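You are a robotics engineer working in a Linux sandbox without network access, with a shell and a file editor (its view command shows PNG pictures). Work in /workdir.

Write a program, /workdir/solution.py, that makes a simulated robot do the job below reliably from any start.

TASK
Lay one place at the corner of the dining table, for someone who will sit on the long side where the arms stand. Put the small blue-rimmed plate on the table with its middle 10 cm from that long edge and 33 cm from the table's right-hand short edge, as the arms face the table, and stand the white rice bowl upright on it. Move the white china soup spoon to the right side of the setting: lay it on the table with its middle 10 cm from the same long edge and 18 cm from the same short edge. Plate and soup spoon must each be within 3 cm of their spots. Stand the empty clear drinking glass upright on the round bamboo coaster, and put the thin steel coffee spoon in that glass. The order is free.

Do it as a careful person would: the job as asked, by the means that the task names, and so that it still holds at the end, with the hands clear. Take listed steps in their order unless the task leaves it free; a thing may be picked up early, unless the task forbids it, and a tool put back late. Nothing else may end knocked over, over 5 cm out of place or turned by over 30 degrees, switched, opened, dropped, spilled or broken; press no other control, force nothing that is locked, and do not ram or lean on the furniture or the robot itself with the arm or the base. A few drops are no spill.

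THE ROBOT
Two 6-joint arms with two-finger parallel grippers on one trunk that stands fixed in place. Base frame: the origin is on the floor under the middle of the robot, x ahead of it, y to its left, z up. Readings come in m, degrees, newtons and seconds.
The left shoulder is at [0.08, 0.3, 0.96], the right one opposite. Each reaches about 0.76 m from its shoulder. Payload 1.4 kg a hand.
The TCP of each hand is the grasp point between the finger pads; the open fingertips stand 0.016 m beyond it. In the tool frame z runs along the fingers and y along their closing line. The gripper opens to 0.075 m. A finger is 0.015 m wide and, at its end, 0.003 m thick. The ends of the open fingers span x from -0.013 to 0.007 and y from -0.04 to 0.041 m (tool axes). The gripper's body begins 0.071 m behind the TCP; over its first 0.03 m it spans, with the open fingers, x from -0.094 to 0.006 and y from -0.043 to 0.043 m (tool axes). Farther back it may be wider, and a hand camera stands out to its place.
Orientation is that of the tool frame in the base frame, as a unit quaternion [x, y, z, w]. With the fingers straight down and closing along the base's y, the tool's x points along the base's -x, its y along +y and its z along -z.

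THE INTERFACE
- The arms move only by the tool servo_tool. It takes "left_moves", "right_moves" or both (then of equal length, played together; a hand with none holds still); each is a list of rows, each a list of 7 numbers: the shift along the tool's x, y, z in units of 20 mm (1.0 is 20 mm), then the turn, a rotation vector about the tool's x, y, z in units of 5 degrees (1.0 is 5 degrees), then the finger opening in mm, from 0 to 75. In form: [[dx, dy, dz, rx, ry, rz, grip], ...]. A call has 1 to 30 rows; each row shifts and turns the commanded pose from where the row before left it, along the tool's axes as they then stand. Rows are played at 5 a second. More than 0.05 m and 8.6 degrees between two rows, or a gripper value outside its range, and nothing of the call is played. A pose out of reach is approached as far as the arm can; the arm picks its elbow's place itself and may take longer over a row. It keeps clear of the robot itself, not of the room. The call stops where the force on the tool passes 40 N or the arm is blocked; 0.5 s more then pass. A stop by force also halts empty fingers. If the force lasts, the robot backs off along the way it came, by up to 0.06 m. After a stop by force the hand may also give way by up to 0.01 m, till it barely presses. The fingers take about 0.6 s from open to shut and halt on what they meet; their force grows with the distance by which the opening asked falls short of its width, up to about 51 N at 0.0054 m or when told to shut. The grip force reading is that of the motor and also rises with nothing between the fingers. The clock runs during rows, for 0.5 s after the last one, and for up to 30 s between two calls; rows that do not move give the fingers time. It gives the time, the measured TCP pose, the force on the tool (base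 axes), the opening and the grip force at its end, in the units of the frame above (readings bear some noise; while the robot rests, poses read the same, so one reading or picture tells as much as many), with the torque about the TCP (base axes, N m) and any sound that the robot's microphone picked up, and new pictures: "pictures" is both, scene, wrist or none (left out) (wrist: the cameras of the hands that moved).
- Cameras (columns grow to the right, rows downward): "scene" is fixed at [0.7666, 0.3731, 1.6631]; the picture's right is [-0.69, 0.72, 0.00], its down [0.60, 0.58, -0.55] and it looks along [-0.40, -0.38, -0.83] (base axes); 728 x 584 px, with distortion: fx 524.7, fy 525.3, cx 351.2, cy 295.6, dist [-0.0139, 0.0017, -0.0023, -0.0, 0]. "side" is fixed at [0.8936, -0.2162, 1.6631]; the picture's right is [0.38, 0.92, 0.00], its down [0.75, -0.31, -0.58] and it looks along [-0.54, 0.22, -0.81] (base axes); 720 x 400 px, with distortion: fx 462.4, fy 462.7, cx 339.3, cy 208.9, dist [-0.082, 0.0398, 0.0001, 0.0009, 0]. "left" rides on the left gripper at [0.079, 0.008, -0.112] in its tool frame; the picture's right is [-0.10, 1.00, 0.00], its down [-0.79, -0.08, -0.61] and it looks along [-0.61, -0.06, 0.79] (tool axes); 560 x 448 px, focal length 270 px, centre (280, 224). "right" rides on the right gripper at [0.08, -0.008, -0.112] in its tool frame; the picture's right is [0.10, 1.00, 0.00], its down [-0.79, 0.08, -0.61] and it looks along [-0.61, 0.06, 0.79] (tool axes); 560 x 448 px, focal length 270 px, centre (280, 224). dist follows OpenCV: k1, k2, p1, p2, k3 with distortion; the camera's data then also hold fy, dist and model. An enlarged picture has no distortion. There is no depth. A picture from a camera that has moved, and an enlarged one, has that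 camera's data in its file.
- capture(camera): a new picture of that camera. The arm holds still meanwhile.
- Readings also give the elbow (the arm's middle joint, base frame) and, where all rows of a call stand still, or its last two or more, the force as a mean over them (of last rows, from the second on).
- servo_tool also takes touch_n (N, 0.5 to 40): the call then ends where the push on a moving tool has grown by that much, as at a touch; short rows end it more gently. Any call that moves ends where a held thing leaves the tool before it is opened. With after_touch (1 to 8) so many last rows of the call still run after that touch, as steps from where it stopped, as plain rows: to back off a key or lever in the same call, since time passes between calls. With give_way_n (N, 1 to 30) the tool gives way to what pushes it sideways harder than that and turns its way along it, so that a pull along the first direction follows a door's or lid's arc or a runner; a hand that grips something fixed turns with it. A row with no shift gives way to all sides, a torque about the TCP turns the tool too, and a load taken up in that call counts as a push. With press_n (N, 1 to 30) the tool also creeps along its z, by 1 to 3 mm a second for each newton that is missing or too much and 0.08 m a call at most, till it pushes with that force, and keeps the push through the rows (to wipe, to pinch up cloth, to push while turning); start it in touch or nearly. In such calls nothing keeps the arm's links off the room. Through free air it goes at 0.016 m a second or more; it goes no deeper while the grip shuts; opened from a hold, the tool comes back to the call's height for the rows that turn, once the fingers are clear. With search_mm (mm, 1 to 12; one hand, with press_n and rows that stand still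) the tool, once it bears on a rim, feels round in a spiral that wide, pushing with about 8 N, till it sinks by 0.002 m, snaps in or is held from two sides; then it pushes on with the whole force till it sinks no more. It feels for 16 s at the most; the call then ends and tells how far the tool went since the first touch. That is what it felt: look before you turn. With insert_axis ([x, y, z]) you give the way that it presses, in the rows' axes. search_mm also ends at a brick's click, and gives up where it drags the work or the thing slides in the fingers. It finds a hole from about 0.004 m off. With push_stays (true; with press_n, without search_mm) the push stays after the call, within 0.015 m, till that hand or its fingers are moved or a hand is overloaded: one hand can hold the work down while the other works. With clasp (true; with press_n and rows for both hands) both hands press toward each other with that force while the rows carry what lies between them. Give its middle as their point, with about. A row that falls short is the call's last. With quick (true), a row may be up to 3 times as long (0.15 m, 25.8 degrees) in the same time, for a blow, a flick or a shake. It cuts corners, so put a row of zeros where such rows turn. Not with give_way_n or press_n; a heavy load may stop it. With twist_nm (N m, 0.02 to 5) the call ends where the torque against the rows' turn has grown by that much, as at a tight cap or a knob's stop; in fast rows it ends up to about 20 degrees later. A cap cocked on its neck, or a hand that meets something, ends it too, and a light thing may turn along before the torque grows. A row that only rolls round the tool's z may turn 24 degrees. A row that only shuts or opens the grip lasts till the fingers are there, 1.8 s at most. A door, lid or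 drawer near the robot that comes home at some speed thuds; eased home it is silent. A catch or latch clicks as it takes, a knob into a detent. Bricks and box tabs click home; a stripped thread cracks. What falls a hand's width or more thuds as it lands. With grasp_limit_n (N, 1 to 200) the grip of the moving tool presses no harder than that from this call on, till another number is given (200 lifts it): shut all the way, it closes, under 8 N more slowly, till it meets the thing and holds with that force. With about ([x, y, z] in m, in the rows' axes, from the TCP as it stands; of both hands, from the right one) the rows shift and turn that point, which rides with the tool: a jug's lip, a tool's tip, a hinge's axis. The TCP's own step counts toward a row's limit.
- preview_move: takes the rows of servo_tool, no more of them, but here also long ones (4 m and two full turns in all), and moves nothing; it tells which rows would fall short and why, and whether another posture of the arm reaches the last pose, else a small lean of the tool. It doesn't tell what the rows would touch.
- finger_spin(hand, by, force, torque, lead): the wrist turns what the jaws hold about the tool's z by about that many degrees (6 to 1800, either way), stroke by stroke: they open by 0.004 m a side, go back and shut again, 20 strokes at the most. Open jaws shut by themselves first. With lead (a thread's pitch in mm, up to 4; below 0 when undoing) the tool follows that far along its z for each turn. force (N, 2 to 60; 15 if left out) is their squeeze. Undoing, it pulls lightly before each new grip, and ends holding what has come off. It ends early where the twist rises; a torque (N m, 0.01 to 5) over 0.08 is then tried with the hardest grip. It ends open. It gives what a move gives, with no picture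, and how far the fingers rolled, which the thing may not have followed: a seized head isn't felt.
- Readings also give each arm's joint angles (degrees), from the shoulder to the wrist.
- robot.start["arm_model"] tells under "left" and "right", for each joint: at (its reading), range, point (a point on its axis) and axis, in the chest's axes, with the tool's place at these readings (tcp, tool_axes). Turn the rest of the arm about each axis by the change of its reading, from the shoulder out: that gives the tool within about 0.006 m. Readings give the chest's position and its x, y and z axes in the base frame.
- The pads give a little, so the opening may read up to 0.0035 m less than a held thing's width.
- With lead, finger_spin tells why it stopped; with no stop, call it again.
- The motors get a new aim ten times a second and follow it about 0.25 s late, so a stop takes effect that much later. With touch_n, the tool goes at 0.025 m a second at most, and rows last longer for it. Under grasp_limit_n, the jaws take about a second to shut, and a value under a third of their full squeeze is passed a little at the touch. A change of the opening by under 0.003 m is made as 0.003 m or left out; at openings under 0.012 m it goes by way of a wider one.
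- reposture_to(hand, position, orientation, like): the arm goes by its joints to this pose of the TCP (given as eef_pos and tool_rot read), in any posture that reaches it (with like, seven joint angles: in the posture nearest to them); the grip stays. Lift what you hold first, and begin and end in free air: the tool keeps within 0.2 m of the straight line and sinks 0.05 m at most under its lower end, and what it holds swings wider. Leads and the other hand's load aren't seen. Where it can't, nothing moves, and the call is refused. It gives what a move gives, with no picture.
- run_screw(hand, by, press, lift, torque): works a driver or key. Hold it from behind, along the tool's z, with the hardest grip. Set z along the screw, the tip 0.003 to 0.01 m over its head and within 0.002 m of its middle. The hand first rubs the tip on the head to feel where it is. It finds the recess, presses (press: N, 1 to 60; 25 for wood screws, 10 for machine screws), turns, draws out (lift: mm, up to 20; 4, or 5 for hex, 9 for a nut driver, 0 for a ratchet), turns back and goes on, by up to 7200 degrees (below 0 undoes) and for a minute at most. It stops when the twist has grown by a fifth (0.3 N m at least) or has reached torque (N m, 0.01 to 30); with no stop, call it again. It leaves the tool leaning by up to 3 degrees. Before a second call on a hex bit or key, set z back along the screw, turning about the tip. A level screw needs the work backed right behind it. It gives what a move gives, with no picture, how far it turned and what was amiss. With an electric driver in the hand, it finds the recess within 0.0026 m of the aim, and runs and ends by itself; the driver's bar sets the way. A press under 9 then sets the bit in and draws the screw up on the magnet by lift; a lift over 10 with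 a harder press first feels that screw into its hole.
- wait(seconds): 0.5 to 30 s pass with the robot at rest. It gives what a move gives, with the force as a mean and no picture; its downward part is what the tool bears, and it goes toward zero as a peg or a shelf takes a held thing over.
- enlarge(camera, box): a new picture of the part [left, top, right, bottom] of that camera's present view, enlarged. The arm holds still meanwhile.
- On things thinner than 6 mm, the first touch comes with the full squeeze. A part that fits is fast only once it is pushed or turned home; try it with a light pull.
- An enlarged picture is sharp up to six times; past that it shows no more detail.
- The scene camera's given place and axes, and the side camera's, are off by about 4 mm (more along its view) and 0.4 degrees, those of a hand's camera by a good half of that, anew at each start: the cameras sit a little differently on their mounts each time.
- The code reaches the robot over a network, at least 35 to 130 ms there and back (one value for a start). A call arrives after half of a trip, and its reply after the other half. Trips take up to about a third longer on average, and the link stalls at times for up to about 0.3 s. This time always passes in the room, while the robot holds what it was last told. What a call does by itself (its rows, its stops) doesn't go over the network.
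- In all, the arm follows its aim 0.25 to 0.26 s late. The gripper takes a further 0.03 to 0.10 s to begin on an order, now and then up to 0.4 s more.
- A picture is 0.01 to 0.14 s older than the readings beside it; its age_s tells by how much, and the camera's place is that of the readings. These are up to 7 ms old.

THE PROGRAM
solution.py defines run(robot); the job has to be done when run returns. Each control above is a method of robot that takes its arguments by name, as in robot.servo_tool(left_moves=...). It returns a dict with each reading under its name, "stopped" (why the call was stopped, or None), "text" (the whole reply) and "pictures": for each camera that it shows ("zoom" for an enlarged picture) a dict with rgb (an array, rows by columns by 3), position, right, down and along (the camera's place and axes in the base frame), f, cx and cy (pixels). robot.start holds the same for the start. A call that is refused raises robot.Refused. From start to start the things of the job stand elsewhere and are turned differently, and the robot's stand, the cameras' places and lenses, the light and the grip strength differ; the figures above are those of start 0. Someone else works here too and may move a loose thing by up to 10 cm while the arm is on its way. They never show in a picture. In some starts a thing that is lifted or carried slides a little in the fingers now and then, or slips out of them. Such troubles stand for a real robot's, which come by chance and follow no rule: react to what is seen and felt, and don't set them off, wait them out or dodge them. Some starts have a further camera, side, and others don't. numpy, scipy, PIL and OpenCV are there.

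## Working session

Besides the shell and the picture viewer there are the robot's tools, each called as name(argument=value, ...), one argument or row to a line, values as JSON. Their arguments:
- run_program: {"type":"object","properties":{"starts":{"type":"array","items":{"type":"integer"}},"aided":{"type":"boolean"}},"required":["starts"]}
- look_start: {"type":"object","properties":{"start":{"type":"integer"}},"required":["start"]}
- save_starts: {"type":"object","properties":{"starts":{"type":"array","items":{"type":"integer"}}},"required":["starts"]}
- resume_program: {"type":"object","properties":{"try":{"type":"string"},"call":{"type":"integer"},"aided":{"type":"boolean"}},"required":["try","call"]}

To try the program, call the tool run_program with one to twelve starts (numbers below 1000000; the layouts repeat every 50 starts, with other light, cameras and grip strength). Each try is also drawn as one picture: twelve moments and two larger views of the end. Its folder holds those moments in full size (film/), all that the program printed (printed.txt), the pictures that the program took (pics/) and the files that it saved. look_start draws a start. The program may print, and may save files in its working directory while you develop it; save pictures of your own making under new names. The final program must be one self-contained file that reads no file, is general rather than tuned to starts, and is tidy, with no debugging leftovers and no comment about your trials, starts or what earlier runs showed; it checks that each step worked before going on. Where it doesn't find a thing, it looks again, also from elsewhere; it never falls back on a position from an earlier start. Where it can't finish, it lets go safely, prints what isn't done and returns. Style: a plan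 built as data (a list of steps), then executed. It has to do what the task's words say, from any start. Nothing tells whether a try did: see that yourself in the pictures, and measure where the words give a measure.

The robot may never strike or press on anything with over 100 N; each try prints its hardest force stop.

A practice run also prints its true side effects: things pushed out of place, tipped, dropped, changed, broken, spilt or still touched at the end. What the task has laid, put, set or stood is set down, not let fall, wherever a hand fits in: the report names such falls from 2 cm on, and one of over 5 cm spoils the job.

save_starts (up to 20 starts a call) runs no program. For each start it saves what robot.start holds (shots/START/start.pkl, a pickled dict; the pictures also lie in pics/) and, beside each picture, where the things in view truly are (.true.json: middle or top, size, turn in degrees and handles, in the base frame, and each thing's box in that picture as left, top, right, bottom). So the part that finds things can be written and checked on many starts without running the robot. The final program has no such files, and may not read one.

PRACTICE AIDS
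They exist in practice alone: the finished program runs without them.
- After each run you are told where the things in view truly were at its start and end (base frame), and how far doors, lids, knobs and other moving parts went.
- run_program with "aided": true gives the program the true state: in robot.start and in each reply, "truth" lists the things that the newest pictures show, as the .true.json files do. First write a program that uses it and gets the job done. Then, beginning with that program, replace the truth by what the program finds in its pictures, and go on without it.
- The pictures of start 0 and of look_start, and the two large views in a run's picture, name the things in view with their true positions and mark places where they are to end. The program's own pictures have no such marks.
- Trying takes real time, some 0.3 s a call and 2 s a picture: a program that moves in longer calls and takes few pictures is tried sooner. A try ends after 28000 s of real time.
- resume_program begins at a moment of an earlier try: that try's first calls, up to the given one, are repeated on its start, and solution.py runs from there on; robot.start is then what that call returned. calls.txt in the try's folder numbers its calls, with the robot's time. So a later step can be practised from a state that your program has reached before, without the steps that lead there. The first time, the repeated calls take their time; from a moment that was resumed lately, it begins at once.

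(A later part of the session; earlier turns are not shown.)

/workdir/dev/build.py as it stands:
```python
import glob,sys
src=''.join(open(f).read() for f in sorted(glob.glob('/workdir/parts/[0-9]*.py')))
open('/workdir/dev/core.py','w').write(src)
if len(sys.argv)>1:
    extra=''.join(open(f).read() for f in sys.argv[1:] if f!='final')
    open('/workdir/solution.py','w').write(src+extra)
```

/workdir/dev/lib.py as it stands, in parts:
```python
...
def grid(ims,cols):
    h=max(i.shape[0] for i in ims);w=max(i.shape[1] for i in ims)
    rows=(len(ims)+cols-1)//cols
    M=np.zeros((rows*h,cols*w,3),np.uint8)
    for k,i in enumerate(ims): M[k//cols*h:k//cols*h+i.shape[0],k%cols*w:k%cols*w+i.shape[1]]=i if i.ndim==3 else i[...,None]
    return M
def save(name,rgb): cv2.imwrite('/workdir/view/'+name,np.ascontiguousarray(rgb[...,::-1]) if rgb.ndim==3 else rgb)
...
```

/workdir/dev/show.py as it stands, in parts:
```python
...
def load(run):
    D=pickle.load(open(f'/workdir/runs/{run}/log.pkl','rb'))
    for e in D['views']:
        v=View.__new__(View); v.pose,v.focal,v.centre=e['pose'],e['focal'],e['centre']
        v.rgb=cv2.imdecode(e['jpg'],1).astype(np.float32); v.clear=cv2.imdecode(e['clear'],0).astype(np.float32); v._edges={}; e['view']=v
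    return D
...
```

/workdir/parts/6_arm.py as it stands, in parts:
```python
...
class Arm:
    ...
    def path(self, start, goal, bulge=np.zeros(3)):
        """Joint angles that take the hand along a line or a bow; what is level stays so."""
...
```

run_program(
  starts=[40,41,42,43,44,45,46,47,48,49],
  aided=false,
)

```text
start 40: the program ran to its end; ended at 561 s after 422 calls; force stops 0; side effects: none; picture: runs/039_start40/film.png
truly, at the start (base frame, m): small plate middle [0.529, 0.24, 0.771], turned 0.0 degrees; dining table top [0.445, 0.67, 0.76], turned 0.0 degrees; child rice bowl middle [0.535, -0.186, 0.788], turned 89.0 degrees; china spoon middle [0.342, 0.201, 0.769], turned 90.0 degrees; juice glass middle [0.367, -0.247, 0.803], turned 16.0 degrees; bamboo coaster middle [0.55, 0.03, 0.763], turned 0.0 degrees; coffee spoon middle [0.448, -0.069, 0.765], turned 88.0 degrees; mangosteen middle [0.66, -0.24, 0.782], turned 0.0 degrees; filled dough ball middle [0.665, 0.22, 0.78], turned 0.0 degrees; stone mortar middle [0.7, 0.38, 0.796], turned 0.0 degrees; guava middle [0.66, -0.13, 0.793], turned 0.0 degrees; tea cup middle [0.635, 0.08, 0.783], turned 0.0 degrees; tea cup middle [0.635, 0.01, 0.783], turned 80.0 degrees; tea cup middle [0.703, 0.08, 0.783], turned 40.0 degrees; scale needle middle [0.791, -0.15, 0.872], turned to 0.2 degrees (shut 0.0, open 360.0); table gas stove knob middle [0.685, 0.598, 0.808], turned to 0.0 degrees (shut 0.0, open 150.0)
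truly, at the end (base frame, m): small plate middle [0.415, -0.005, 0.778], turned -45.0 degrees; dining table top [0.445, 0.67, 0.76], turned 0.0 degrees; child rice bowl middle [0.428, -0.003, 0.802], turned 111.0 degrees; china spoon middle [0.413, -0.15, 0.769], turned 0.0 degrees; juice glass middle [0.552, 0.033, 0.809], turned 52.0 degrees; bamboo coaster middle [0.55, 0.03, 0.763], turned 0.0 degrees; coffee spoon middle [0.437, 0.052, 0.774], turned -123.0 degrees
truly, parts that move: scale needle turns from 0 (shut) to 360 (open) degrees: 0.2 at the start, 0.2 to 0.2 on the way, 0.2 at the end; table gas stove knob turns from 0 (shut) to 150 (open) degrees: 0 at the start, 0 to 0 on the way, 0 at the end; scale pan slides from -2 (shut) to 22 (open) mm: 0 at the start, 0 to 0 on the way, 0 at the end; gas lock lever turns from 0 (shut) to 90 (open) degrees: 90 at the start, 90 to 90 on the way, 90 at the end
Not done: put the coffee spoon in the glass

start 41: the program ran to its end; ended at 615 s after 453 calls; force stops 0; side effects: none; picture: runs/039_start41/film.png
truly, at the start (base frame, m): small plate middle [0.52, 0.22, 0.771], turned 0.0 degrees; dining table top [0.445, 0.67, 0.76], turned 0.0 degrees; child rice bowl middle [0.542, -0.175, 0.788], turned -72.0 degrees; china spoon middle [0.351, 0.242, 0.769], turned 90.0 degrees; juice glass middle [0.359, -0.264, 0.803], turned -167.0 degrees; bamboo coaster middle [0.55, 0.03, 0.763], turned 0.0 degrees; coffee spoon middle [0.371, -0.046, 0.765], turned 150.0 degrees; mangosteen middle [0.66, -0.24, 0.782], turned 0.0 degrees; filled dough ball middle [0.665, 0.22, 0.78], turned 0.0 degrees; guava middle [0.66, -0.13, 0.793], turned 0.0 degrees; stone mortar middle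 [0.7, 0.38, 0.796], turned 0.0 degrees; tea cup middle [0.635, 0.08, 0.783], turned 0.0 degrees; tea cup middle [0.635, 0.01, 0.783], turned 80.0 degrees; tea cup middle [0.703, 0.08, 0.783], turned 40.0 degrees; scale needle middle [0.791, -0.15, 0.872], turned to 0.2 degrees (shut 0.0, open 360.0); table gas stove knob middle [0.685, 0.598, 0.808], turned to 0.0 degrees (shut 0.0, open 150.0)
truly, at the end (base frame, m): small plate middle [0.414, -0.005, 0.771], turned -44.0 degrees; dining table top [0.445, 0.67, 0.76], turned 0.0 degrees; child rice bowl middle [0.423, -0.004, 0.796], turned -43.0 degrees; china spoon middle [0.409, -0.149, 0.769], turned 1.0 degrees; juice glass middle [0.542, 0.027, 0.809], turned -138.0 degrees; bamboo coaster middle [0.55, 0.03, 0.763], turned 0.0 degrees; coffee spoon middle [0.559, 0.022, 0.834], turned 154.0 degrees; mangosteen middle [0.66, -0.24, 0.782], turned 0.0 degrees
truly, parts that move: scale needle turns from 0 (shut) to 360 (open) degrees: 0.2 at the start, 0.2 to 0.2 on the way, 0.2 at the end; table gas stove knob turns from 0 (shut) to 150 (open) degrees: 0 at the start, 0 to 0 on the way, 0 at the end; scale pan slides from -2 (shut) to 22 (open) mm: 0 at the start, 0 to 0 on the way, 0 at the end
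stopped in row 8 (right hand): the held thing left the tool; the commanded pose is now the measured one
stopped in row 8 (right hand): the held thing left the tool; the commanded pose is now the measured one
the soup spoon is no longer in its place
stopped in row 6 (left hand): the held thing left the tool; the commanded pose is now the measured one
stopped in row 7 (left hand): the held thing left the tool; the commanded pose is now the measured one
stopped in row 7 (left hand): the held thing left the tool; the commanded pose is now the measured one
stopped in row 8 (left hand): the held thing left the tool; the commanded pose is now the measured one
The place is laid.

start 42: the program ran to its end; ended at 307 s after 237 calls; force stops 0; side effects: none; picture: runs/039_start42/film.png
truly, at the start (base frame, m): small plate middle [0.62, 0.17, 0.771], turned 0.0 degrees; dining table top [0.545, 0.62, 0.76], turned 0.0 degrees; child rice bowl middle [0.632, -0.2, 0.788], turned 0.0 degrees; china spoon middle [0.487, 0.162, 0.769], turned 90.0 degrees; juice glass middle [0.462, -0.232, 0.803], turned -79.0 degrees; bamboo coaster middle [0.65, -0.02, 0.763], turned 0.0 degrees; coffee spoon middle [0.483, -0.071, 0.765], turned 12.0 degrees; guava middle [0.76, -0.18, 0.793], turned 0.0 degrees; filled dough ball middle [0.765, 0.17, 0.78], turned 0.0 degrees; stone mortar middle [0.8, 0.33, 0.796], turned 0.0 degrees; tea cup middle [0.735, -0.04, 0.783], turned 80.0 degrees; tea cup middle [0.735, 0.03, 0.783], turned 0.0 degrees
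truly, at the end (base frame, m): small plate middle [0.514, -0.052, 0.771], turned -28.0 degrees; dining table top [0.545, 0.62, 0.76], turned 0.0 degrees; child rice bowl middle [0.516, -0.05, 0.796], turned 8.0 degrees; china spoon middle [0.513, -0.198, 0.769], turned 18.0 degrees; juice glass middle [0.646, -0.019, 0.809], turned -67.0 degrees; bamboo coaster middle [0.65, -0.02, 0.763], turned 0.0 degrees; coffee spoon middle [0.664, -0.015, 0.835], turned -162.0 degrees
truly, parts that move: scale needle turns from 0 (shut) to 360 (open) degrees: 0.2 at the start, 0.2 to 0.2 on the way, 0.2 at the end; scale pan slides from -2 (shut) to 22 (open) mm: 0 at the start, 0 to 0 on the way, 0 at the end
The place is laid.

start 43: the program ran to its end; ended at 254 s after 206 calls; force stops 0; side effects: none; picture: runs/039_start43/film.png
truly, at the start (base frame, m): small plate middle [0.57, 0.22, 0.771], turned 0.0 degrees; child rice bowl middle [0.582, -0.15, 0.788], turned 0.0 degrees; china spoon middle [0.436, 0.111, 0.769], turned 90.0 degrees; juice glass middle [0.417, -0.249, 0.803], turned 131.0 degrees; bamboo coaster middle [0.6, 0.03, 0.763], turned 0.0 degrees; coffee spoon middle [0.458, -0.038, 0.765], turned 130.0 degrees; mangosteen middle [0.71, -0.24, 0.782], turned 0.0 degrees; filled dough ball middle [0.715, 0.22, 0.78], turned 0.0 degrees; guava middle [0.71, -0.13, 0.793], turned 0.0 degrees; stone mortar middle [0.75, 0.38, 0.796], turned 0.0 degrees; tea cup middle [0.685, 0.08, 0.783], turned 0.0 degrees; tea cup middle [0.685, 0.01, 0.783], turned 80.0 degrees; tea cup middle [0.753, 0.08, 0.783], turned 40.0 degrees
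truly, at the end (base frame, m): small plate middle [0.46, 0.002, 0.771], turned -30.0 degrees; child rice bowl middle [0.464, 0.005, 0.796], turned 19.0 degrees; china spoon middle [0.458, -0.15, 0.769], turned 18.0 degrees; juice glass middle [0.599, 0.029, 0.809], turned 167.0 degrees; bamboo coaster middle [0.6, 0.03, 0.763], turned 0.0 degrees; coffee spoon middle [0.615, 0.036, 0.834], turned -153.0 degrees
truly, parts that move: scale needle turns from 0 (shut) to 360 (open) degrees: 0.2 at the start, 0.2 to 0.2 on the way, 0.2 at the end; scale pan slides from -2 (shut) to 22 (open) mm: 0 at the start, 0 to 0 on the way, 0 at the end; table gas stove knob turns from 0 (shut) to 150 (open) degrees: 0 at the start, 0 to 0 on the way, 0 at the end; gas lock lever turns from 0 (shut) to 90 (open) degrees: 90 at the start, 90 to 90 on the way, 90 at the end
The place is laid.

start 44: the program ran to its end; ended at 266 s after 239 calls; force stops 0; side effects: none; picture: runs/039_start44/film.png
truly, at the start (base frame, m): small plate middle [0.57, 0.27, 0.771], turned 0.0 degrees; child rice bowl middle [0.582, -0.1, 0.788], turned 0.0 degrees; china spoon middle [0.425, 0.281, 0.769], turned 90.0 degrees; juice glass middle [0.566, -0.234, 0.803], turned -156.0 degrees; bamboo coaster middle [0.6, 0.08, 0.763], turned 0.0 degrees; coffee spoon middle [0.443, -0.052, 0.765], turned 148.0 degrees; filled dough ball middle [0.715, 0.27, 0.78], turned 0.0 degrees; mangosteen middle [0.71, -0.19, 0.782], turned 0.0 degrees; tea cup middle [0.685, 0.13, 0.783], turned 0.0 degrees; tea cup middle [0.685, 0.06, 0.783], turned 80.0 degrees; stone mortar middle [0.75, 0.43, 0.796], turned 0.0 degrees; guava middle [0.71, -0.08, 0.793], turned 0.0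 degrees; tea cup middle [0.753, 0.13, 0.783], turned 40.0 degrees; tea cup middle [0.753, 0.06, 0.783], turned 120.0 degrees
truly, at the end (base frame, m): small plate middle [0.462, 0.049, 0.771], turned -35.0 degrees; child rice bowl middle [0.464, 0.049, 0.796], turned -28.0 degrees; china spoon middle [0.46, -0.1, 0.769], turned -19.0 degrees; juice glass middle [0.604, 0.08, 0.809], turned -107.0 degrees; bamboo coaster middle [0.6, 0.08, 0.763], turned 0.0 degrees; coffee spoon middle [0.616, 0.093, 0.834], turned -142.0 degrees
truly, parts that move: scale needle turns from 0 (shut) to 360 (open) degrees: 0.2 at the start, 0.2 to 0.2 on the way, 0.2 at the end; scale pan slides from -2 (shut) to 22 (open) mm: 0 at the start, 0 to 0 on the way, 0 at the end
the glass is no longer in its place
The place is laid.

start 45: the program ran to its end; ended at 239 s after 203 calls; force stops 0; side effects: none; picture: runs/039_start45/film.png
truly, at the start (base frame, m): small plate middle [0.607, 0.182, 0.771], turned 89.0 degrees; dining table top [0.545, 0.67, 0.76], turned 0.0 degrees; child rice bowl middle [0.635, -0.2, 0.788], turned -163.0 degrees; china spoon middle [0.428, 0.134, 0.769], turned 90.0 degrees; juice glass middle [0.444, -0.279, 0.803], turned -10.0 degrees; bamboo coaster middle [0.65, 0.03, 0.763], turned 0.0 degrees; coffee spoon middle [0.465, -0.202, 0.765], turned 180.0 degrees; mangosteen middle [0.76, -0.24, 0.782], turned 0.0 degrees; filled dough ball middle [0.765, 0.22, 0.78], turned 0.0 degrees; guava middle [0.76, -0.13, 0.793], turned 0.0 degrees; tea cup middle [0.735, 0.08, 0.783], turned 0.0 degrees; stone mortar middle [0.8, 0.38, 0.796], turned 0.0 degrees
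truly, at the end (base frame, m): small plate middle [0.51, 0.001, 0.771], turned 58.0 degrees; dining table top [0.545, 0.67, 0.76], turned 0.0 degrees; child rice bowl middle [0.51, -0.004, 0.796], turned -140.0 degrees; china spoon middle [0.511, -0.149, 0.769], turned 0.0 degrees; juice glass middle [0.647, 0.03, 0.809], turned 9.0 degrees; bamboo coaster middle [0.65, 0.03, 0.763], turned 0.0 degrees; coffee spoon middle [0.659, 0.04, 0.834], turned -147.0 degrees
truly, parts that move: scale needle turns from 0 (shut) to 360 (open) degrees: 0.2 at the start, 0.2 to 0.2 on the way, 0.2 at the end; scale pan slides from -2 (shut) to 22 (open) mm: 0 at the start, 0 to 0 on the way, 0 at the end
The place is laid.

start 46: the program ran to its end; ended at 291 s after 228 calls; force stops 0; side effects: none; picture: runs/039_start46/film.png
truly, at the start (base frame, m): small plate middle [0.57, 0.27, 0.771], turned 0.0 degrees; dining table top [0.495, 0.72, 0.76], turned 0.0 degrees; child rice bowl middle [0.586, -0.126, 0.788], turned 11.0 degrees; china spoon middle [0.437, 0.228, 0.769], turned 90.0 degrees; juice glass middle [0.442, -0.238, 0.803], turned 6.0 degrees; bamboo coaster middle [0.6, 0.08, 0.763], turned 0.0 degrees; coffee spoon middle [0.413, 0.026, 0.765], turned -95.0 degrees; filled dough ball middle [0.715, 0.27, 0.78], turned 0.0 degrees; mangosteen middle [0.71, -0.19, 0.782], turned 0.0 degrees; tea cup middle [0.685, 0.13, 0.783], turned 0.0 degrees; stone mortar middle [0.75, 0.43, 0.796], turned 0.0 degrees; tea cup middle [0.685, 0.06, 0.783], turned 80.0 degrees; guava middle [0.71, -0.08, 0.793], turned 0.0 degrees; tea cup middle [0.753, 0.13, 0.783], turned 40.0 degrees; tea cup middle [0.753, 0.06, 0.783], turned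 120.0 degrees
truly, at the end (base frame, m): small plate middle [0.46, 0.053, 0.771], turned -41.0 degrees; dining table top [0.495, 0.72, 0.76], turned 0.0 degrees; child rice bowl middle [0.463, 0.059, 0.796], turned 34.0 degrees; china spoon middle [0.459, -0.098, 0.769], turned -11.0 degrees; juice glass middle [0.598, 0.08, 0.809], turned 36.0 degrees; bamboo coaster middle [0.6, 0.08, 0.763], turned 0.0 degrees; coffee spoon middle [0.614, 0.084, 0.835], turned -154.0 degrees
truly, parts that move: scale needle turns from 0 (shut) to 360 (open) degrees: 0.2 at the start, 0.2 to 0.2 on the way, 0.2 at the end; scale pan slides from -2 (shut) to 22 (open) mm: 0 at the start, 0 to 0 on the way, 0 at the end
the coffee spoon is no longer in its place
The place is laid.

start 47: the program ran to its end; ended at 275 s after 236 calls; force stops 0; side effects: none; picture: runs/039_start47/film.png
truly, at the start (base frame, m): small plate middle [0.62, 0.22, 0.771], turned 0.0 degrees; dining table top [0.545, 0.67, 0.76], turned 0.0 degrees; child rice bowl middle [0.637, -0.23, 0.788], turned 72.0 degrees; china spoon middle [0.506, 0.133, 0.769], turned 90.0 degrees; juice glass middle [0.473, -0.175, 0.803], turned 84.0 degrees; bamboo coaster middle [0.65, 0.03, 0.763], turned 0.0 degrees; coffee spoon middle [0.492, 0.023, 0.765], turned -177.0 degrees; mangosteen middle [0.76, -0.24, 0.782], turned 0.0 degrees; filled dough ball middle [0.765, 0.22, 0.78], turned 0.0 degrees; guava middle [0.76, -0.13, 0.793], turned 0.0 degrees; tea cup middle [0.735, 0.08, 0.783], turned 0.0 degrees; stone mortar middle [0.8, 0.38, 0.796], turned 0.0 degrees
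truly, at the end (base frame, m): small plate middle [0.513, 0.001, 0.771], turned -2.0 degrees; dining table top [0.545, 0.67, 0.76], turned 0.0 degrees; child rice bowl middle [0.515, 0.0, 0.796], turned 94.0 degrees; china spoon middle [0.511, -0.149, 0.769], turned 0.0 degrees; juice glass middle [0.65, 0.03, 0.809], turned 107.0 degrees; bamboo coaster middle [0.65, 0.03, 0.763], turned 0.0 degrees; coffee spoon middle [0.667, 0.026, 0.834], turned -177.0 degrees
truly, parts that move: scale needle turns from 0 (shut) to 360 (open) degrees: 0.2 at the start, 0.2 to 0.2 on the way, 0.2 at the end; scale pan slides from -2 (shut) to 22 (open) mm: 0 at the start, 0 to 0 on the way, 0 at the end
the glass is no longer in its place
The place is laid.

start 48: the program ran to its end; ended at 239 s after 199 calls; force stops 0; side effects: none; picture: runs/039_start48/film.png
truly, at the start (base frame, m): small plate middle [0.57, 0.22, 0.771], turned 0.0 degrees; dining table top [0.495, 0.67, 0.76], turned 0.0 degrees; child rice bowl middle [0.593, -0.177, 0.788], turned -8.0 degrees; china spoon middle [0.429, 0.244, 0.769], turned 90.0 degrees; juice glass middle [0.448, -0.235, 0.803], turned -66.0 degrees; bamboo coaster middle [0.6, 0.03, 0.763], turned 0.0 degrees; coffee spoon middle [0.427, -0.056, 0.765], turned 110.0 degrees; mangosteen middle [0.71, -0.24, 0.782], turned 0.0 degrees; filled dough ball middle [0.715, 0.22, 0.78], turned 0.0 degrees; guava middle [0.71, -0.13, 0.793], turned 0.0 degrees; stone mortar middle [0.75, 0.38, 0.796], turned 0.0 degrees; tea cup middle [0.685, 0.08, 0.783], turned 0.0 degrees; tea cup middle [0.685, 0.01, 0.783], turned 80.0 degrees; tea cup middle [0.753, 0.08, 0.783], turned 40.0 degrees
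truly, at the end (base frame, m): small plate middle [0.474, -0.001, 0.771], turned -25.0 degrees; dining table top [0.495, 0.67, 0.76], turned 0.0 degrees; child rice bowl middle [0.471, 0.001, 0.796], turned 3.0 degrees; china spoon middle [0.461, -0.152, 0.769], turned -18.0 degrees; juice glass middle [0.6, 0.028, 0.809], turned -43.0 degrees; bamboo coaster middle [0.6, 0.03, 0.763], turned 0.0 degrees; coffee spoon middle [0.613, 0.04, 0.835], turned -151.0 degrees
truly, parts that move: scale needle turns from 0 (shut) to 360 (open) degrees: 0.2 at the start, 0.2 to 0.2 on the way, 0.2 at the end; scale pan slides from -2 (shut) to 22 (open) mm: 0 at the start, 0 to 0 on the way, 0 at the end; table gas stove knob turns from 0 (shut) to 150 (open) degrees: 0 at the start, 0 to 0 on the way, 0 at the end; gas lock lever turns from 0 (shut) to 90 (open) degrees: 90 at the start, 90 to 90 on the way, 90 at the end
The place is laid.

start 49: the program ran to its end; ended at 289 s after 231 calls; force stops 0; side effects: none; picture: runs/039_start49/film.png
truly, at the start (base frame, m): small plate middle [0.516, 0.229, 0.771], turned -178.0 degrees; dining table top [0.445, 0.67, 0.76], turned 0.0 degrees; child rice bowl middle [0.524, -0.228, 0.788], turned 140.0 degrees; china spoon middle [0.359, 0.195, 0.769], turned 90.0 degrees; juice glass middle [0.369, -0.281, 0.803], turned -144.0 degrees; bamboo coaster middle [0.55, 0.03, 0.763], turned 0.0 degrees; coffee spoon middle [0.414, 0.007, 0.765], turned 167.0 degrees; mangosteen middle [0.66, -0.24, 0.782], turned 0.0 degrees; filled dough ball middle [0.665, 0.22, 0.78], turned 0.0 degrees; guava middle [0.66, -0.13, 0.793], turned 0.0 degrees; stone mortar middle [0.7, 0.38, 0.796],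 turned 0.0 degrees; tea cup middle [0.635, 0.08, 0.783], turned 0.0 degrees; tea cup middle [0.635, 0.01, 0.783], turned 80.0 degrees; tea cup middle [0.703, 0.08, 0.783], turned 40.0 degrees; scale needle middle [0.791, -0.15, 0.872], turned to 0.2 degrees (shut 0.0, open 360.0); table gas stove knob middle [0.685, 0.598, 0.808], turned to 0.0 degrees (shut 0.0, open 150.0)
truly, at the end (base frame, m): small plate middle [0.422, 0.0, 0.771], turned 146.0 degrees; dining table top [0.445, 0.67, 0.76], turned 0.0 degrees; child rice bowl middle [0.418, 0.004, 0.796], turned 166.0 degrees; china spoon middle [0.413, -0.148, 0.769], turned 0.0 degrees; juice glass middle [0.548, 0.027, 0.809], turned -114.0 degrees; bamboo coaster middle [0.55, 0.03, 0.763], turned 0.0 degrees; coffee spoon middle [0.56, 0.042, 0.835], turned -142.0 degrees
truly, parts that move: scale needle turns from 0 (shut) to 360 (open) degrees: 0.2 at the start, 0.2 to 0.2 on the way, 0.2 at the end; table gas stove knob turns from 0 (shut) to 150 (open) degrees: 0 at the start, 0 to 0 on the way, 0 at the end; scale pan slides from -2 (shut) to 22 (open) mm: 0 at the start, 0 to 0 on the way, 0 at the end
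The place is laid.
```

```bash
cd /workdir && md5sum solution.py; ls runs/039_start40 runs/039_start40/film; ls runs/039_start40/pics | wc -l; awk '{printf "%s:%s:%s ", $1,$2,substr($4,1,3)} END{print ""}' runs/039_start40/calls.txt | cut -c1-2600
```

```text
2ef3c91f83c834574e252d3b02d571aa  solution.py
runs/039_start40:
calls.txt
film
film.png
pics
printed.txt
solution.py

runs/039_start40/film:
00_0s.png
01_32s.png
02_55s.png
03_83s.png
04_108s.png
05_141s.png
06_187s.png
07_237s.png
08_300s.png
09_383s.png
10_477s.png
11_561s.png
432
1:2.8:ser 2:4.0:ser 3:6.3:ser 4:6.3:enl 5:6.4:enl 6:8.6:ser 7:8.6:cap 8:11.0:ser 9:11.1:cap 10:14.1:ser 11:16.5:ser 12:16.5:cap 13:18.9:ser 14:18.9:cap 15:22.4:ser 16:22.5:enl 17:22.5:enl 18:26.9:ser 19:32.3:ser 20:32.4:cap 21:32.5:enl 22:32.5:enl 23:34.4:ser 24:34.4:cap 25:36.7:ser 26:38.0:ser 27:40.5:ser 28:40.6:enl 29:40.6:enl 30:40.7:cap 31:44.2:ser 32:44.2:enl 33:44.3:enl 34:44.4:cap 35:47.6:ser 36:47.7:enl 37:47.8:enl 38:47.8:cap 39:50.1:ser 40:51.5:ser 41:53.6:ser 42:55.5:ser 43:56.6:ser 44:57.8:ser 45:60.7:ser 46:62.3:ser 47:66.0:ser 48:66.1:enl 49:66.2:enl 50:76.5:ser 51:81.0:ser 52:81.0:cap 53:81.2:enl 54:81.2:enl 55:82.9:ser 56:82.9:cap 57:84.8:ser 58:85.9:ser 59:88.1:ser 60:88.1:enl 61:88.2:enl 62:88.3:cap 63:91.2:ser 64:91.3:enl 65:91.4:enl 66:91.4:cap 67:95.9:ser 68:95.9:enl 69:96.0:enl 70:96.0:cap 71:99.1:ser 72:99.2:enl 73:99.2:enl 74:99.3:cap 75:101.4:ser 76:102.8:ser 77:104.3:ser 78:105.9:ser 79:108.2:ser 80:110.2:ser 81:114.3:ser 82:114.3:enl 83:114.4:enl 84:117.6:ser 85:123.3:ser 86:123.4:cap 87:123.5:enl 88:123.5:enl 89:125.2:ser 90:125.3:cap 91:127.1:ser 92:128.2:ser 93:130.4:ser 94:130.4:enl 95:130.5:enl 96:130.5:cap 97:133.3:ser 98:133.4:enl 99:133.4:enl 100:133.5:cap 101:137.1:ser 102:137.1:enl 103:137.2:enl 104:137.2:cap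 105:140.6:ser 106:140.7:enl 107:140.7:enl 108:140.8:cap 109:144.0:ser 110:145.9:ser 111:146.0:enl 112:146.1:enl 113:146.1:cap 114:148.1:ser 115:148.1:enl 116:148.2:enl 117:148.2:cap 118:152.4:ser 119:153.7:ser 120:155.1:ser 121:156.4:ser 122:158.0:ser 123:159.1:ser 124:161.5:ser 125:162.6:ser 126:166.8:ser 127:166.8:enl 128:166.9:enl 129:169.2:ser 130:169.2:cap 131:171.5:ser 132:171.5:cap 133:174.6:ser 134:177.0:ser 135:177.0:cap 136:179.4:ser 137:179.4:cap 138:182.8:ser 139:182.9:enl 140:182.9:enl 141:187.4:ser 142:187.4:cap 143:190.3:ser 144:190.3:cap 145:193.3:ser 146:195.7:ser 147:195.7:cap 148:198.3:ser 149:198.4:cap 150:201.8:ser 151:201.8:enl 152:201.9:enl 153:206.5:ser 154:211.6:ser 155:211.7:cap 156:211.8:enl 157:211.8:enl 158:213.5:ser 159:214.9:ser 160:214.9:cap 161:216.9:ser 162:218.1:ser 163:220.2:ser 164:221.4:ser 165:221.4:enl 166:221.5:enl 167:221.5:cap 168:224.1:ser 169:224.1:enl 170:224.2:enl 171:224.2:cap 172:227.8:ser 173:227.8:enl 174:227.9:enl 175:228.0:cap 176:230.3:ser 177:230.4:enl 178:230.4:enl 179:230.6:cap 180:232.7:ser 181:234.3:ser 182:235.8:ser 183:237.0:ser 184:239.3:ser 185:241.1:ser 186:244.0:ser 187:244.1:enl 188:244.1:enl 189:246.4:ser 190:246.4:cap 191:248.7:ser 192:248.7:cap 193:251.7:ser 194:254.1:ser 195:254.1:cap 196:256.4:ser 197:256.4:cap 198:259.8:ser 199:259.9:enl 200
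```

View /workdir/runs/039_start40/film.png

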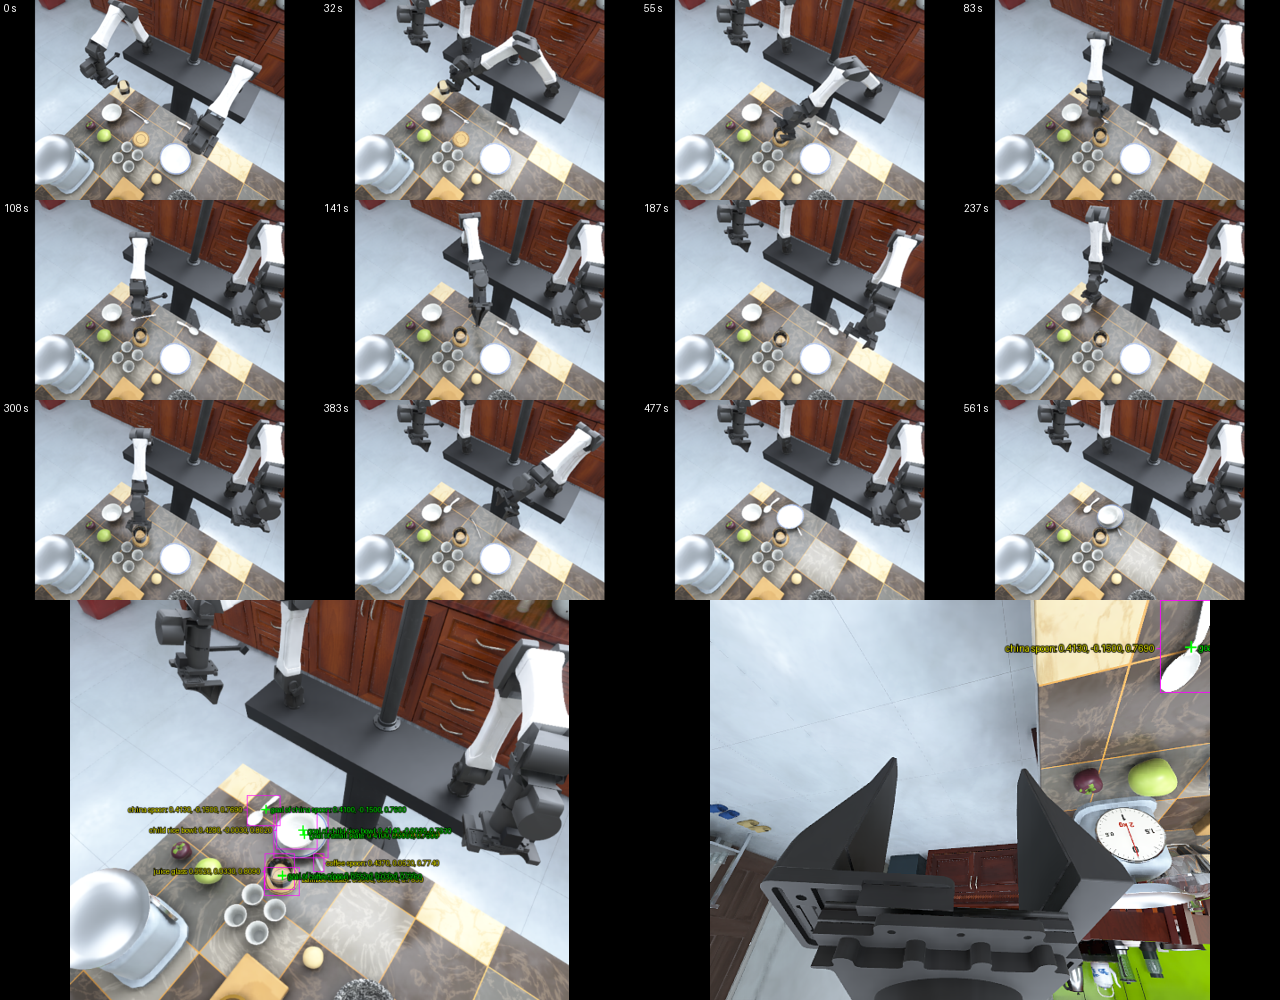

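```bash
cd /workdir && ls runs/039_start40/pics | grep png | tr '\n' ' ' | cut -c1-1500; echo; cat runs/039_start40/pics/$(ls runs/039_start40/pics | grep zoom.json | sed -n 20p) | cut -c1-500; awk '$1>=199{printf "%s:%s:%s ", $1,$2,substr($4,1,1)} END{print ""}' runs/039_start40/calls.txt | cut -c1-2400; cat dev/mkresume.py; cat dev/x_resume.py
```

```text
000_left.png 000_right.png 000_scene.png 000_side.png 005_zoom.png 006_zoom.png 008_left.png 010_left.png 014_right.png 016_right.png 019_zoom.png 020_zoom.png 024_left.png 025_zoom.png 026_zoom.png 028_left.png 033_zoom.png 034_zoom.png 035_left.png 038_zoom.png 039_zoom.png 040_left.png 042_zoom.png 043_zoom.png 044_left.png 058_zoom.png 059_zoom.png 063_right.png 064_zoom.png 065_zoom.png 068_right.png 073_zoom.png 074_zoom.png 075_right.png 077_zoom.png 078_zoom.png 079_right.png 082_zoom.png 083_zoom.png 084_right.png 086_zoom.png 087_zoom.png 088_right.png 099_zoom.png 100_zoom.png 104_right.png 105_zoom.png 106_zoom.png 108_right.png 113_zoom.png 114_zoom.png 115_right.png 117_zoom.png 118_zoom.png 119_right.png 121_zoom.png 122_zoom.png 123_right.png 126_zoom.png 127_zoom.png 128_right.png 131_zoom.png 132_zoom.png 133_right.png 136_zoom.png 137_zoom.png 138_right.png 150_zoom.png 151_zoom.png 153_left.png 155_left.png 159_right.png 161_right.png 163_zoom.png 164_zoom.png 167_left.png 169_left.png 172_right.png 175_right.png 177_zoom.png 178_zoom.png 182_right.png 183_zoom.png 184_zoom.png 187_right.png 192_zoom.png 193_zoom.png 194_right.png 197_zoom.png 198_zoom.png 199_right.png 201_zoom.png 202_zoom.png 203_right.png 205_zoom.png 206_zoom.png 207_right.png 216_zoom.png 217_zoom.png 219_left.png 221_left.png 225_right.png 227_right.png 229_zoom.png 230_zoom.png 232_left.png 235_left.png 238_right.png 240_right.png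 242_zoom.png 243_zoom.png 247_right.png 248_zoom.pn

{"position": [0.5367, 0.9523, 2.3005], "right": [-0.9713, 0.2378, 0.0], "down": [0.1965, 0.8024, -0.5635], "along": [-0.134, -0.5473, -0.8261], "f": 855.2, "cx": 424.2, "cy": 122.7, "age_s": 0.111}
199:259.9:e 200:259.9:e 201:264.3:s 202:264.4:c 203:267.2:s 204:267.2:c 205:270.3:s 206:272.6:s 207:272.7:c 208:275.3:s 209:275.3:c 210:278.8:s 211:278.8:e 212:278.9:e 213:283.1:s 214:287.6:s 215:287.7:c 216:287.8:e 217:287.8:e 218:289.9:s 219:291.2:s 220:291.3:c 221:293.5:s 222:294.8:s 223:297.4:s 224:297.4:e 225:297.5:e 226:297.6:c 227:299.7:s 228:299.8:e 229:299.8:e 230:299.9:c 231:302.3:s 232:303.7:s 233:304.9:s 234:306.0:s 235:309.1:s 236:310.6:s 237:314.8:s 238:314.8:e 239:314.9:e 240:317.2:s 241:317.2:c 242:319.4:s 243:319.5:c 244:322.5:s 245:324.9:s 246:324.9:c 247:327.1:s 248:327.2:c 249:330.6:s 250:330.7:e 251:330.8:e 252:343.5:s 253:347.7:s 254:347.7:c 255:347.8:e 256:347.9:e 257:349.8:s 258:349.9:c 259:352.0:s 260:353.1:s 261:355.5:s 262:355.5:e 263:355.6:e 264:355.6:c 265:357.8:s 266:360.6:s 267:360.6:e 268:360.7:e 269:360.8:c 270:363.6:s 271:363.6:e 272:363.7:e 273:363.7:c 274:365.9:s 275:367.4:s 276:368.8:s 277:369.9:s 278:372.3:s 279:374.0:s 280:378.3:s 281:378.3:e 282:378.4:e 283:380.7:s 284:380.8:c 285:383.0:s 286:383.0:c 287:386.2:s 288:388.5:s 289:388.6:c 290:390.8:s 291:390.8:c 292:394.2:s 293:394.3:e 294:394.3:e 295:398.6:s 296:398.7:c 297:401.5:s 298:401.6:c 299:404.6:s 300:406.9:s 301:407.0:c 302:409.6:s 303:409.6:c 304:413.1:s 305:413.1:e 306:413.2:e 307:419.8:s 308:423.2:s 309:423.2:c 310:423.4:e 311:423.4:e 312:425.2:s 313:425.3:c 314:427.1:s 315:428.3:s 316:430.4:s 317:430.5:e 318:430.5:e 319:430.6:c 320:433.6:s 321:433.6:e 322:433.7:e 323:433.7:c 324:436.5:s 325:436.6:e 326:436.6:e 327:436.7:c 328:438.9:s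 329:440.0:s 330:441.1:s 331:442.3:s 332:444.9:s 333:447.0:s 334:450.4:s 335:450.4:e 336:450.5:e 337:452.7:s 338:452.8:c 339:455.0:s 340:455.1:c 341:458.1:s 342:460.4:s 343:460.5:c 344:462.7:s 345:462.7:c 346:466.2:s 347:466.2:e 348:466.3:e 349:470.6:s 350:470.7:c 351:473.5:s 352:473.6:c 353:476.7:s 354:479.0:s 355:479.1:c 356:481.7:s 357:481.7:c 358:485.2:s 359:485.2:e 360:485.3:e 361:489.9:s 362:494.7:s 363:494.7:c 364:494.9:e 365:494.9:e 366:496.6:s 367:496.6:c 368:498.5:s 369:499.7:s 370:501.8:s 371:501.9:e 372:501.9:e 373:502.0:c 374:503.4:s 375:503.5:e 376:503.6:e 377:503.6:c 378:506.3:s 379:506.3:e 380:506.4:e 381:506.4:c 382:509.4:s 383:509.5:e 384:509.5:e 385:509.6:c 386:511.0:s 387:511.1:e 388:511.1:e 389:511.2:c 390:513.2:s 391:514.4:s 392:515.7:s 393:516.9:s 394:519.2:s 395:520.6:s 396:526.1:s 397:526.2:e 398:526.3:e 
"""python dev/mkresume.py RUN CALL [extra python executed after Scene init]: writes dev/x_resume.py (resume with both hands open and parked)"""
import sys,pickle,numpy as np
run,n=sys.argv[1],int(sys.argv[2])
S=pickle.load(open(f"/workdir/shots/{run.split('start')[-1]}/start.pkl",'rb')); D=pickle.load(open(f'/workdir/runs/{run}/log.pkl','rb'))
st={s['side']:[s[k].tolist() for k in('aim','lead','sag')] for s in D['sends'] if s['n']<=n}
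import json
keep=json.loads(json.dumps({k:S[k] for k in('arm_model','chest position','chest axes')},default=lambda o:o.tolist()))
open('/workdir/dev/x_resume.py','w').write(f'''
_run3 = run
_init0 = Scene.__init__
def _init(s, robot):
    _init0(s, robot)
    for a in s.arms:
        if a.side in {st!r}: a.aim, a.lead, a.sag = map(np.array, {st!r}[a.side])
    {sys.argv[3] if len(sys.argv)>3 else 'pass'}
Scene.__init__ = _init
def run(robot):
    pics = {{}}
    for c in ('left', 'right', 'side', 'scene'): r = robot.capture(camera=c); pics.update(r['pictures'])
    robot.start = {{**robot.wait(seconds=0.5), **{keep!r}, 'pictures': pics, 'truth': r.get('truth')}}
    _run3(robot)
''')

_run3 = run
_init0 = Scene.__init__
def _init(s, robot):
    _init0(s, robot)
    for a in s.arms:
        if a.side in {'left': [[-0.38678931379005205, -0.09982780814564404, 1.7649335985938708, 1.184147066522627, 1.574108749643944, -0.023918601172376455], [-0.005585053606381855, 0.011693705988362009, -0.007853981633974483, 0.006283185307179586, -0.006108652381980153, -0.005759586531581287], [0.0, 0.0, 0.0, 0.0, 0.0, 0.0]], 'right': [[-0.42053559759331294, -0.16520546068610295, 1.8212726361370566, 1.1165135763803302, 1.4921274668946607, 0.03228711064402555], [-0.005585053606381855, 0.011693705988362009, -0.007853981633974483, 0.006283185307179586, -0.006108652381980153, -0.005759586531581287], [0.0, 0.0, 0.0, 0.0, 0.0, 0.0]]}: a.aim, a.lead, a.sag = map(np.array, {'left': [[-0.38678931379005205, -0.09982780814564404, 1.7649335985938708, 1.184147066522627, 1.574108749643944, -0.023918601172376455], [-0.005585053606381855, 0.011693705988362009, -0.007853981633974483, 0.006283185307179586, -0.006108652381980153, -0.005759586531581287], [0.0, 0.0, 0.0, 0.0, 0.0, 0.0]], 'right': [[-0.42053559759331294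, -0.16520546068610295, 1.8212726361370566, 1.1165135763803302, 1.4921274668946607, 0.03228711064402555], [-0.005585053606381855, 0.011693705988362009, -0.007853981633974483, 0.006283185307179586, -0.006108652381980153, -0.005759586531581287], [0.0, 0.0, 0.0, 0.0, 0.0, 0.0]]}[a.side])
    s.tries["coffee spoon"] = 1
Scene.__init__ = _init
def run(robot):
    pics = {}
    for c in ('left', 'right', 'side', 'scene'): r = robot.capture(camera=c); pics.update(r['pictures'])
    robot.start = {**robot.wait(seconds=0.5), **{'arm_model': {'left': {'at': [-0.29, 26.41, 0.0, 92.78, 61.12, 90.28, -0.27], 'range': [[-148.0, 173.0], [-88.0, 118.0], [0.0, 0.0], [2.0, 175.0], [-88.0, 88.0], [2.0, 178.0], [-118.0, 118.0]], 'point': [[0.06, 0.3, -0.0409], [0.08, 0.3001, 0.0], [0.08, 0.3001, 0.0], [0.1974, 0.3007, 0.2365], [0.4406, 0.3019, 0.1694], [0.4797, 0.3021, 0.0951], [0.44, 0.3021, 0.0601]], 'axis': [[0.0, 0.0, -1.0], [-0.0051, 1.0, 0.0], [0.0, 0.0, 0.0], [-0.0051, 1.0, 0.0], [-0.0051, 1.0, 0.0], [1.0, 0.0051, -0.0054], [0.0054, -0.0048, 1.0]], 'slides': [False, False, False, False, False, False, False], 'tcp': [0.3953, 0.3027, -0.0707], 'tool_axes': [[-1.0, -0.0005, 0.0054], [-0.0005, 1.0, 0.0049], [-0.0054, 0.0048, -1.0]]}, 'right': {'at': [-0.15, 26.78, 0.0, 93.31, 59.67, 90.32, -0.27], 'range': [[-148.0, 173.0], [-88.0, 118.0], [0.0, 0.0], [2.0, 175.0], [-88.0, 88.0], [2.0, 178.0], [-118.0, 118.0]], 'point': [[0.06, -0.3, -0.0409], [0.08, -0.3, 0.0], [0.08, -0.3, 0.0], [0.199, -0.3003, 0.2357], [0.441, -0.301, 0.1647], [0.4808, -0.3011, 0.0909], [0.4415, -0.3012, 0.0554]], 'axis': [[0.0, 0.0, 1.0], [0.0026, 1.0, 0.0], [0.0, 0.0, 0.0], [0.0026, 1.0, 0.0], [0.0026, 1.0, 0.0], [-1.0, 0.0026, -0.004], [0.004, -0.0056, -1.0]], 'slides': [False, False, False, False, False, False, False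], 'tcp': [0.398, -0.302, -0.0757], 'tool_axes': [[-1.0, -0.0021, -0.004], [-0.0021, 1.0, -0.0056], [0.004, -0.0056, -1.0]]}}, 'chest position': [-0.0001, -0.0001, 0.96], 'chest axes': [[1.0, 0.0, 0.0], [0.0, 1.0, 0.0], [0.0, 0.0, 1.0]]}, 'pictures': pics, 'truth': r.get('truth')}
    _run3(robot)
```

```bash
cd /workdir && cat > /tmp/g.py <<'E'
import sys,cv2,json,glob,numpy as np
sys.path.insert(0,'/workdir/dev'); import lib
run=sys.argv[1]; pt=np.array(eval(sys.argv[2])); half=float(sys.argv[3]); ims=[]
for n in sys.argv[5:]:
    f=glob.glob(f'/workdir/runs/{run}/pics/{int(n):03d}_*.png')[0]; im=cv2.imread(f)[...,::-1]; c=json.load(open(f[:-3]+'json'))
    if 'zoom' in f:
        d=pt-c['position']; z=d@c['along']; p=np.array([d@c['right'],d@c['down']])/z*c['f']+[c['cx'],c['cy']]; r=half/z*c['f']; k=380/(2*r)
        im=cv2.warpAffine(np.ascontiguousarray(im),np.array([[k,0,190-k*p[0]],[0,k,190-k*p[1]]]),(380,380),flags=cv2.INTER_CUBIC)
    else: im=np.pad(cv2.resize(im,(380,304),interpolation=cv2.INTER_AREA),((0,76),(0,0),(0,0)))
    im=np.ascontiguousarray(im); cv2.putText(im,str(n),(5,20),0,.7,(255,255,0),2); ims.append(im)
lib.save('g.png',lib.grid(ims,int(sys.argv[4])))
E
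python /tmp/g.py 039_start40 "[.50,.02,.85]" 0.17 4 121 126 131 136 122 127 132 137 150 151 242 243
```

```text
(no output)
```

View /workdir/view/g.png

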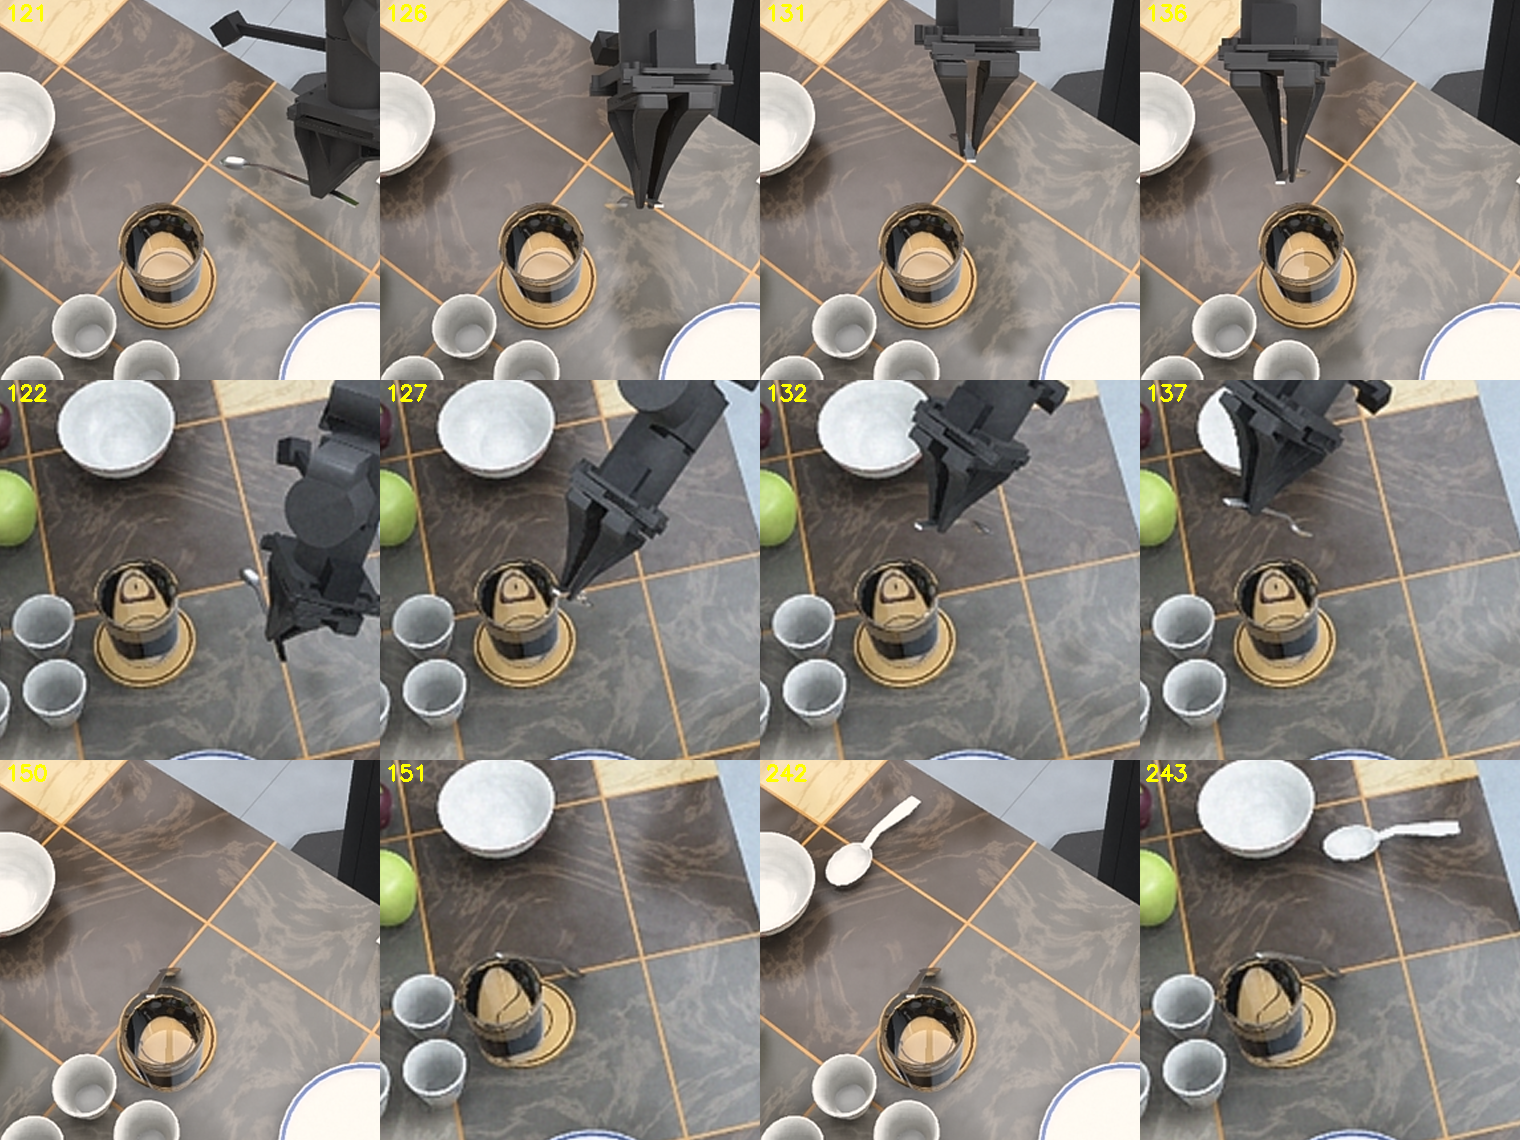

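```bash
cd /workdir && cp -r parts /tmp/parts_039 && cp solution.py /workdir/dev/solution_039.py && python dev/build.py dev/x_log.py
```

```text
(no output)
```

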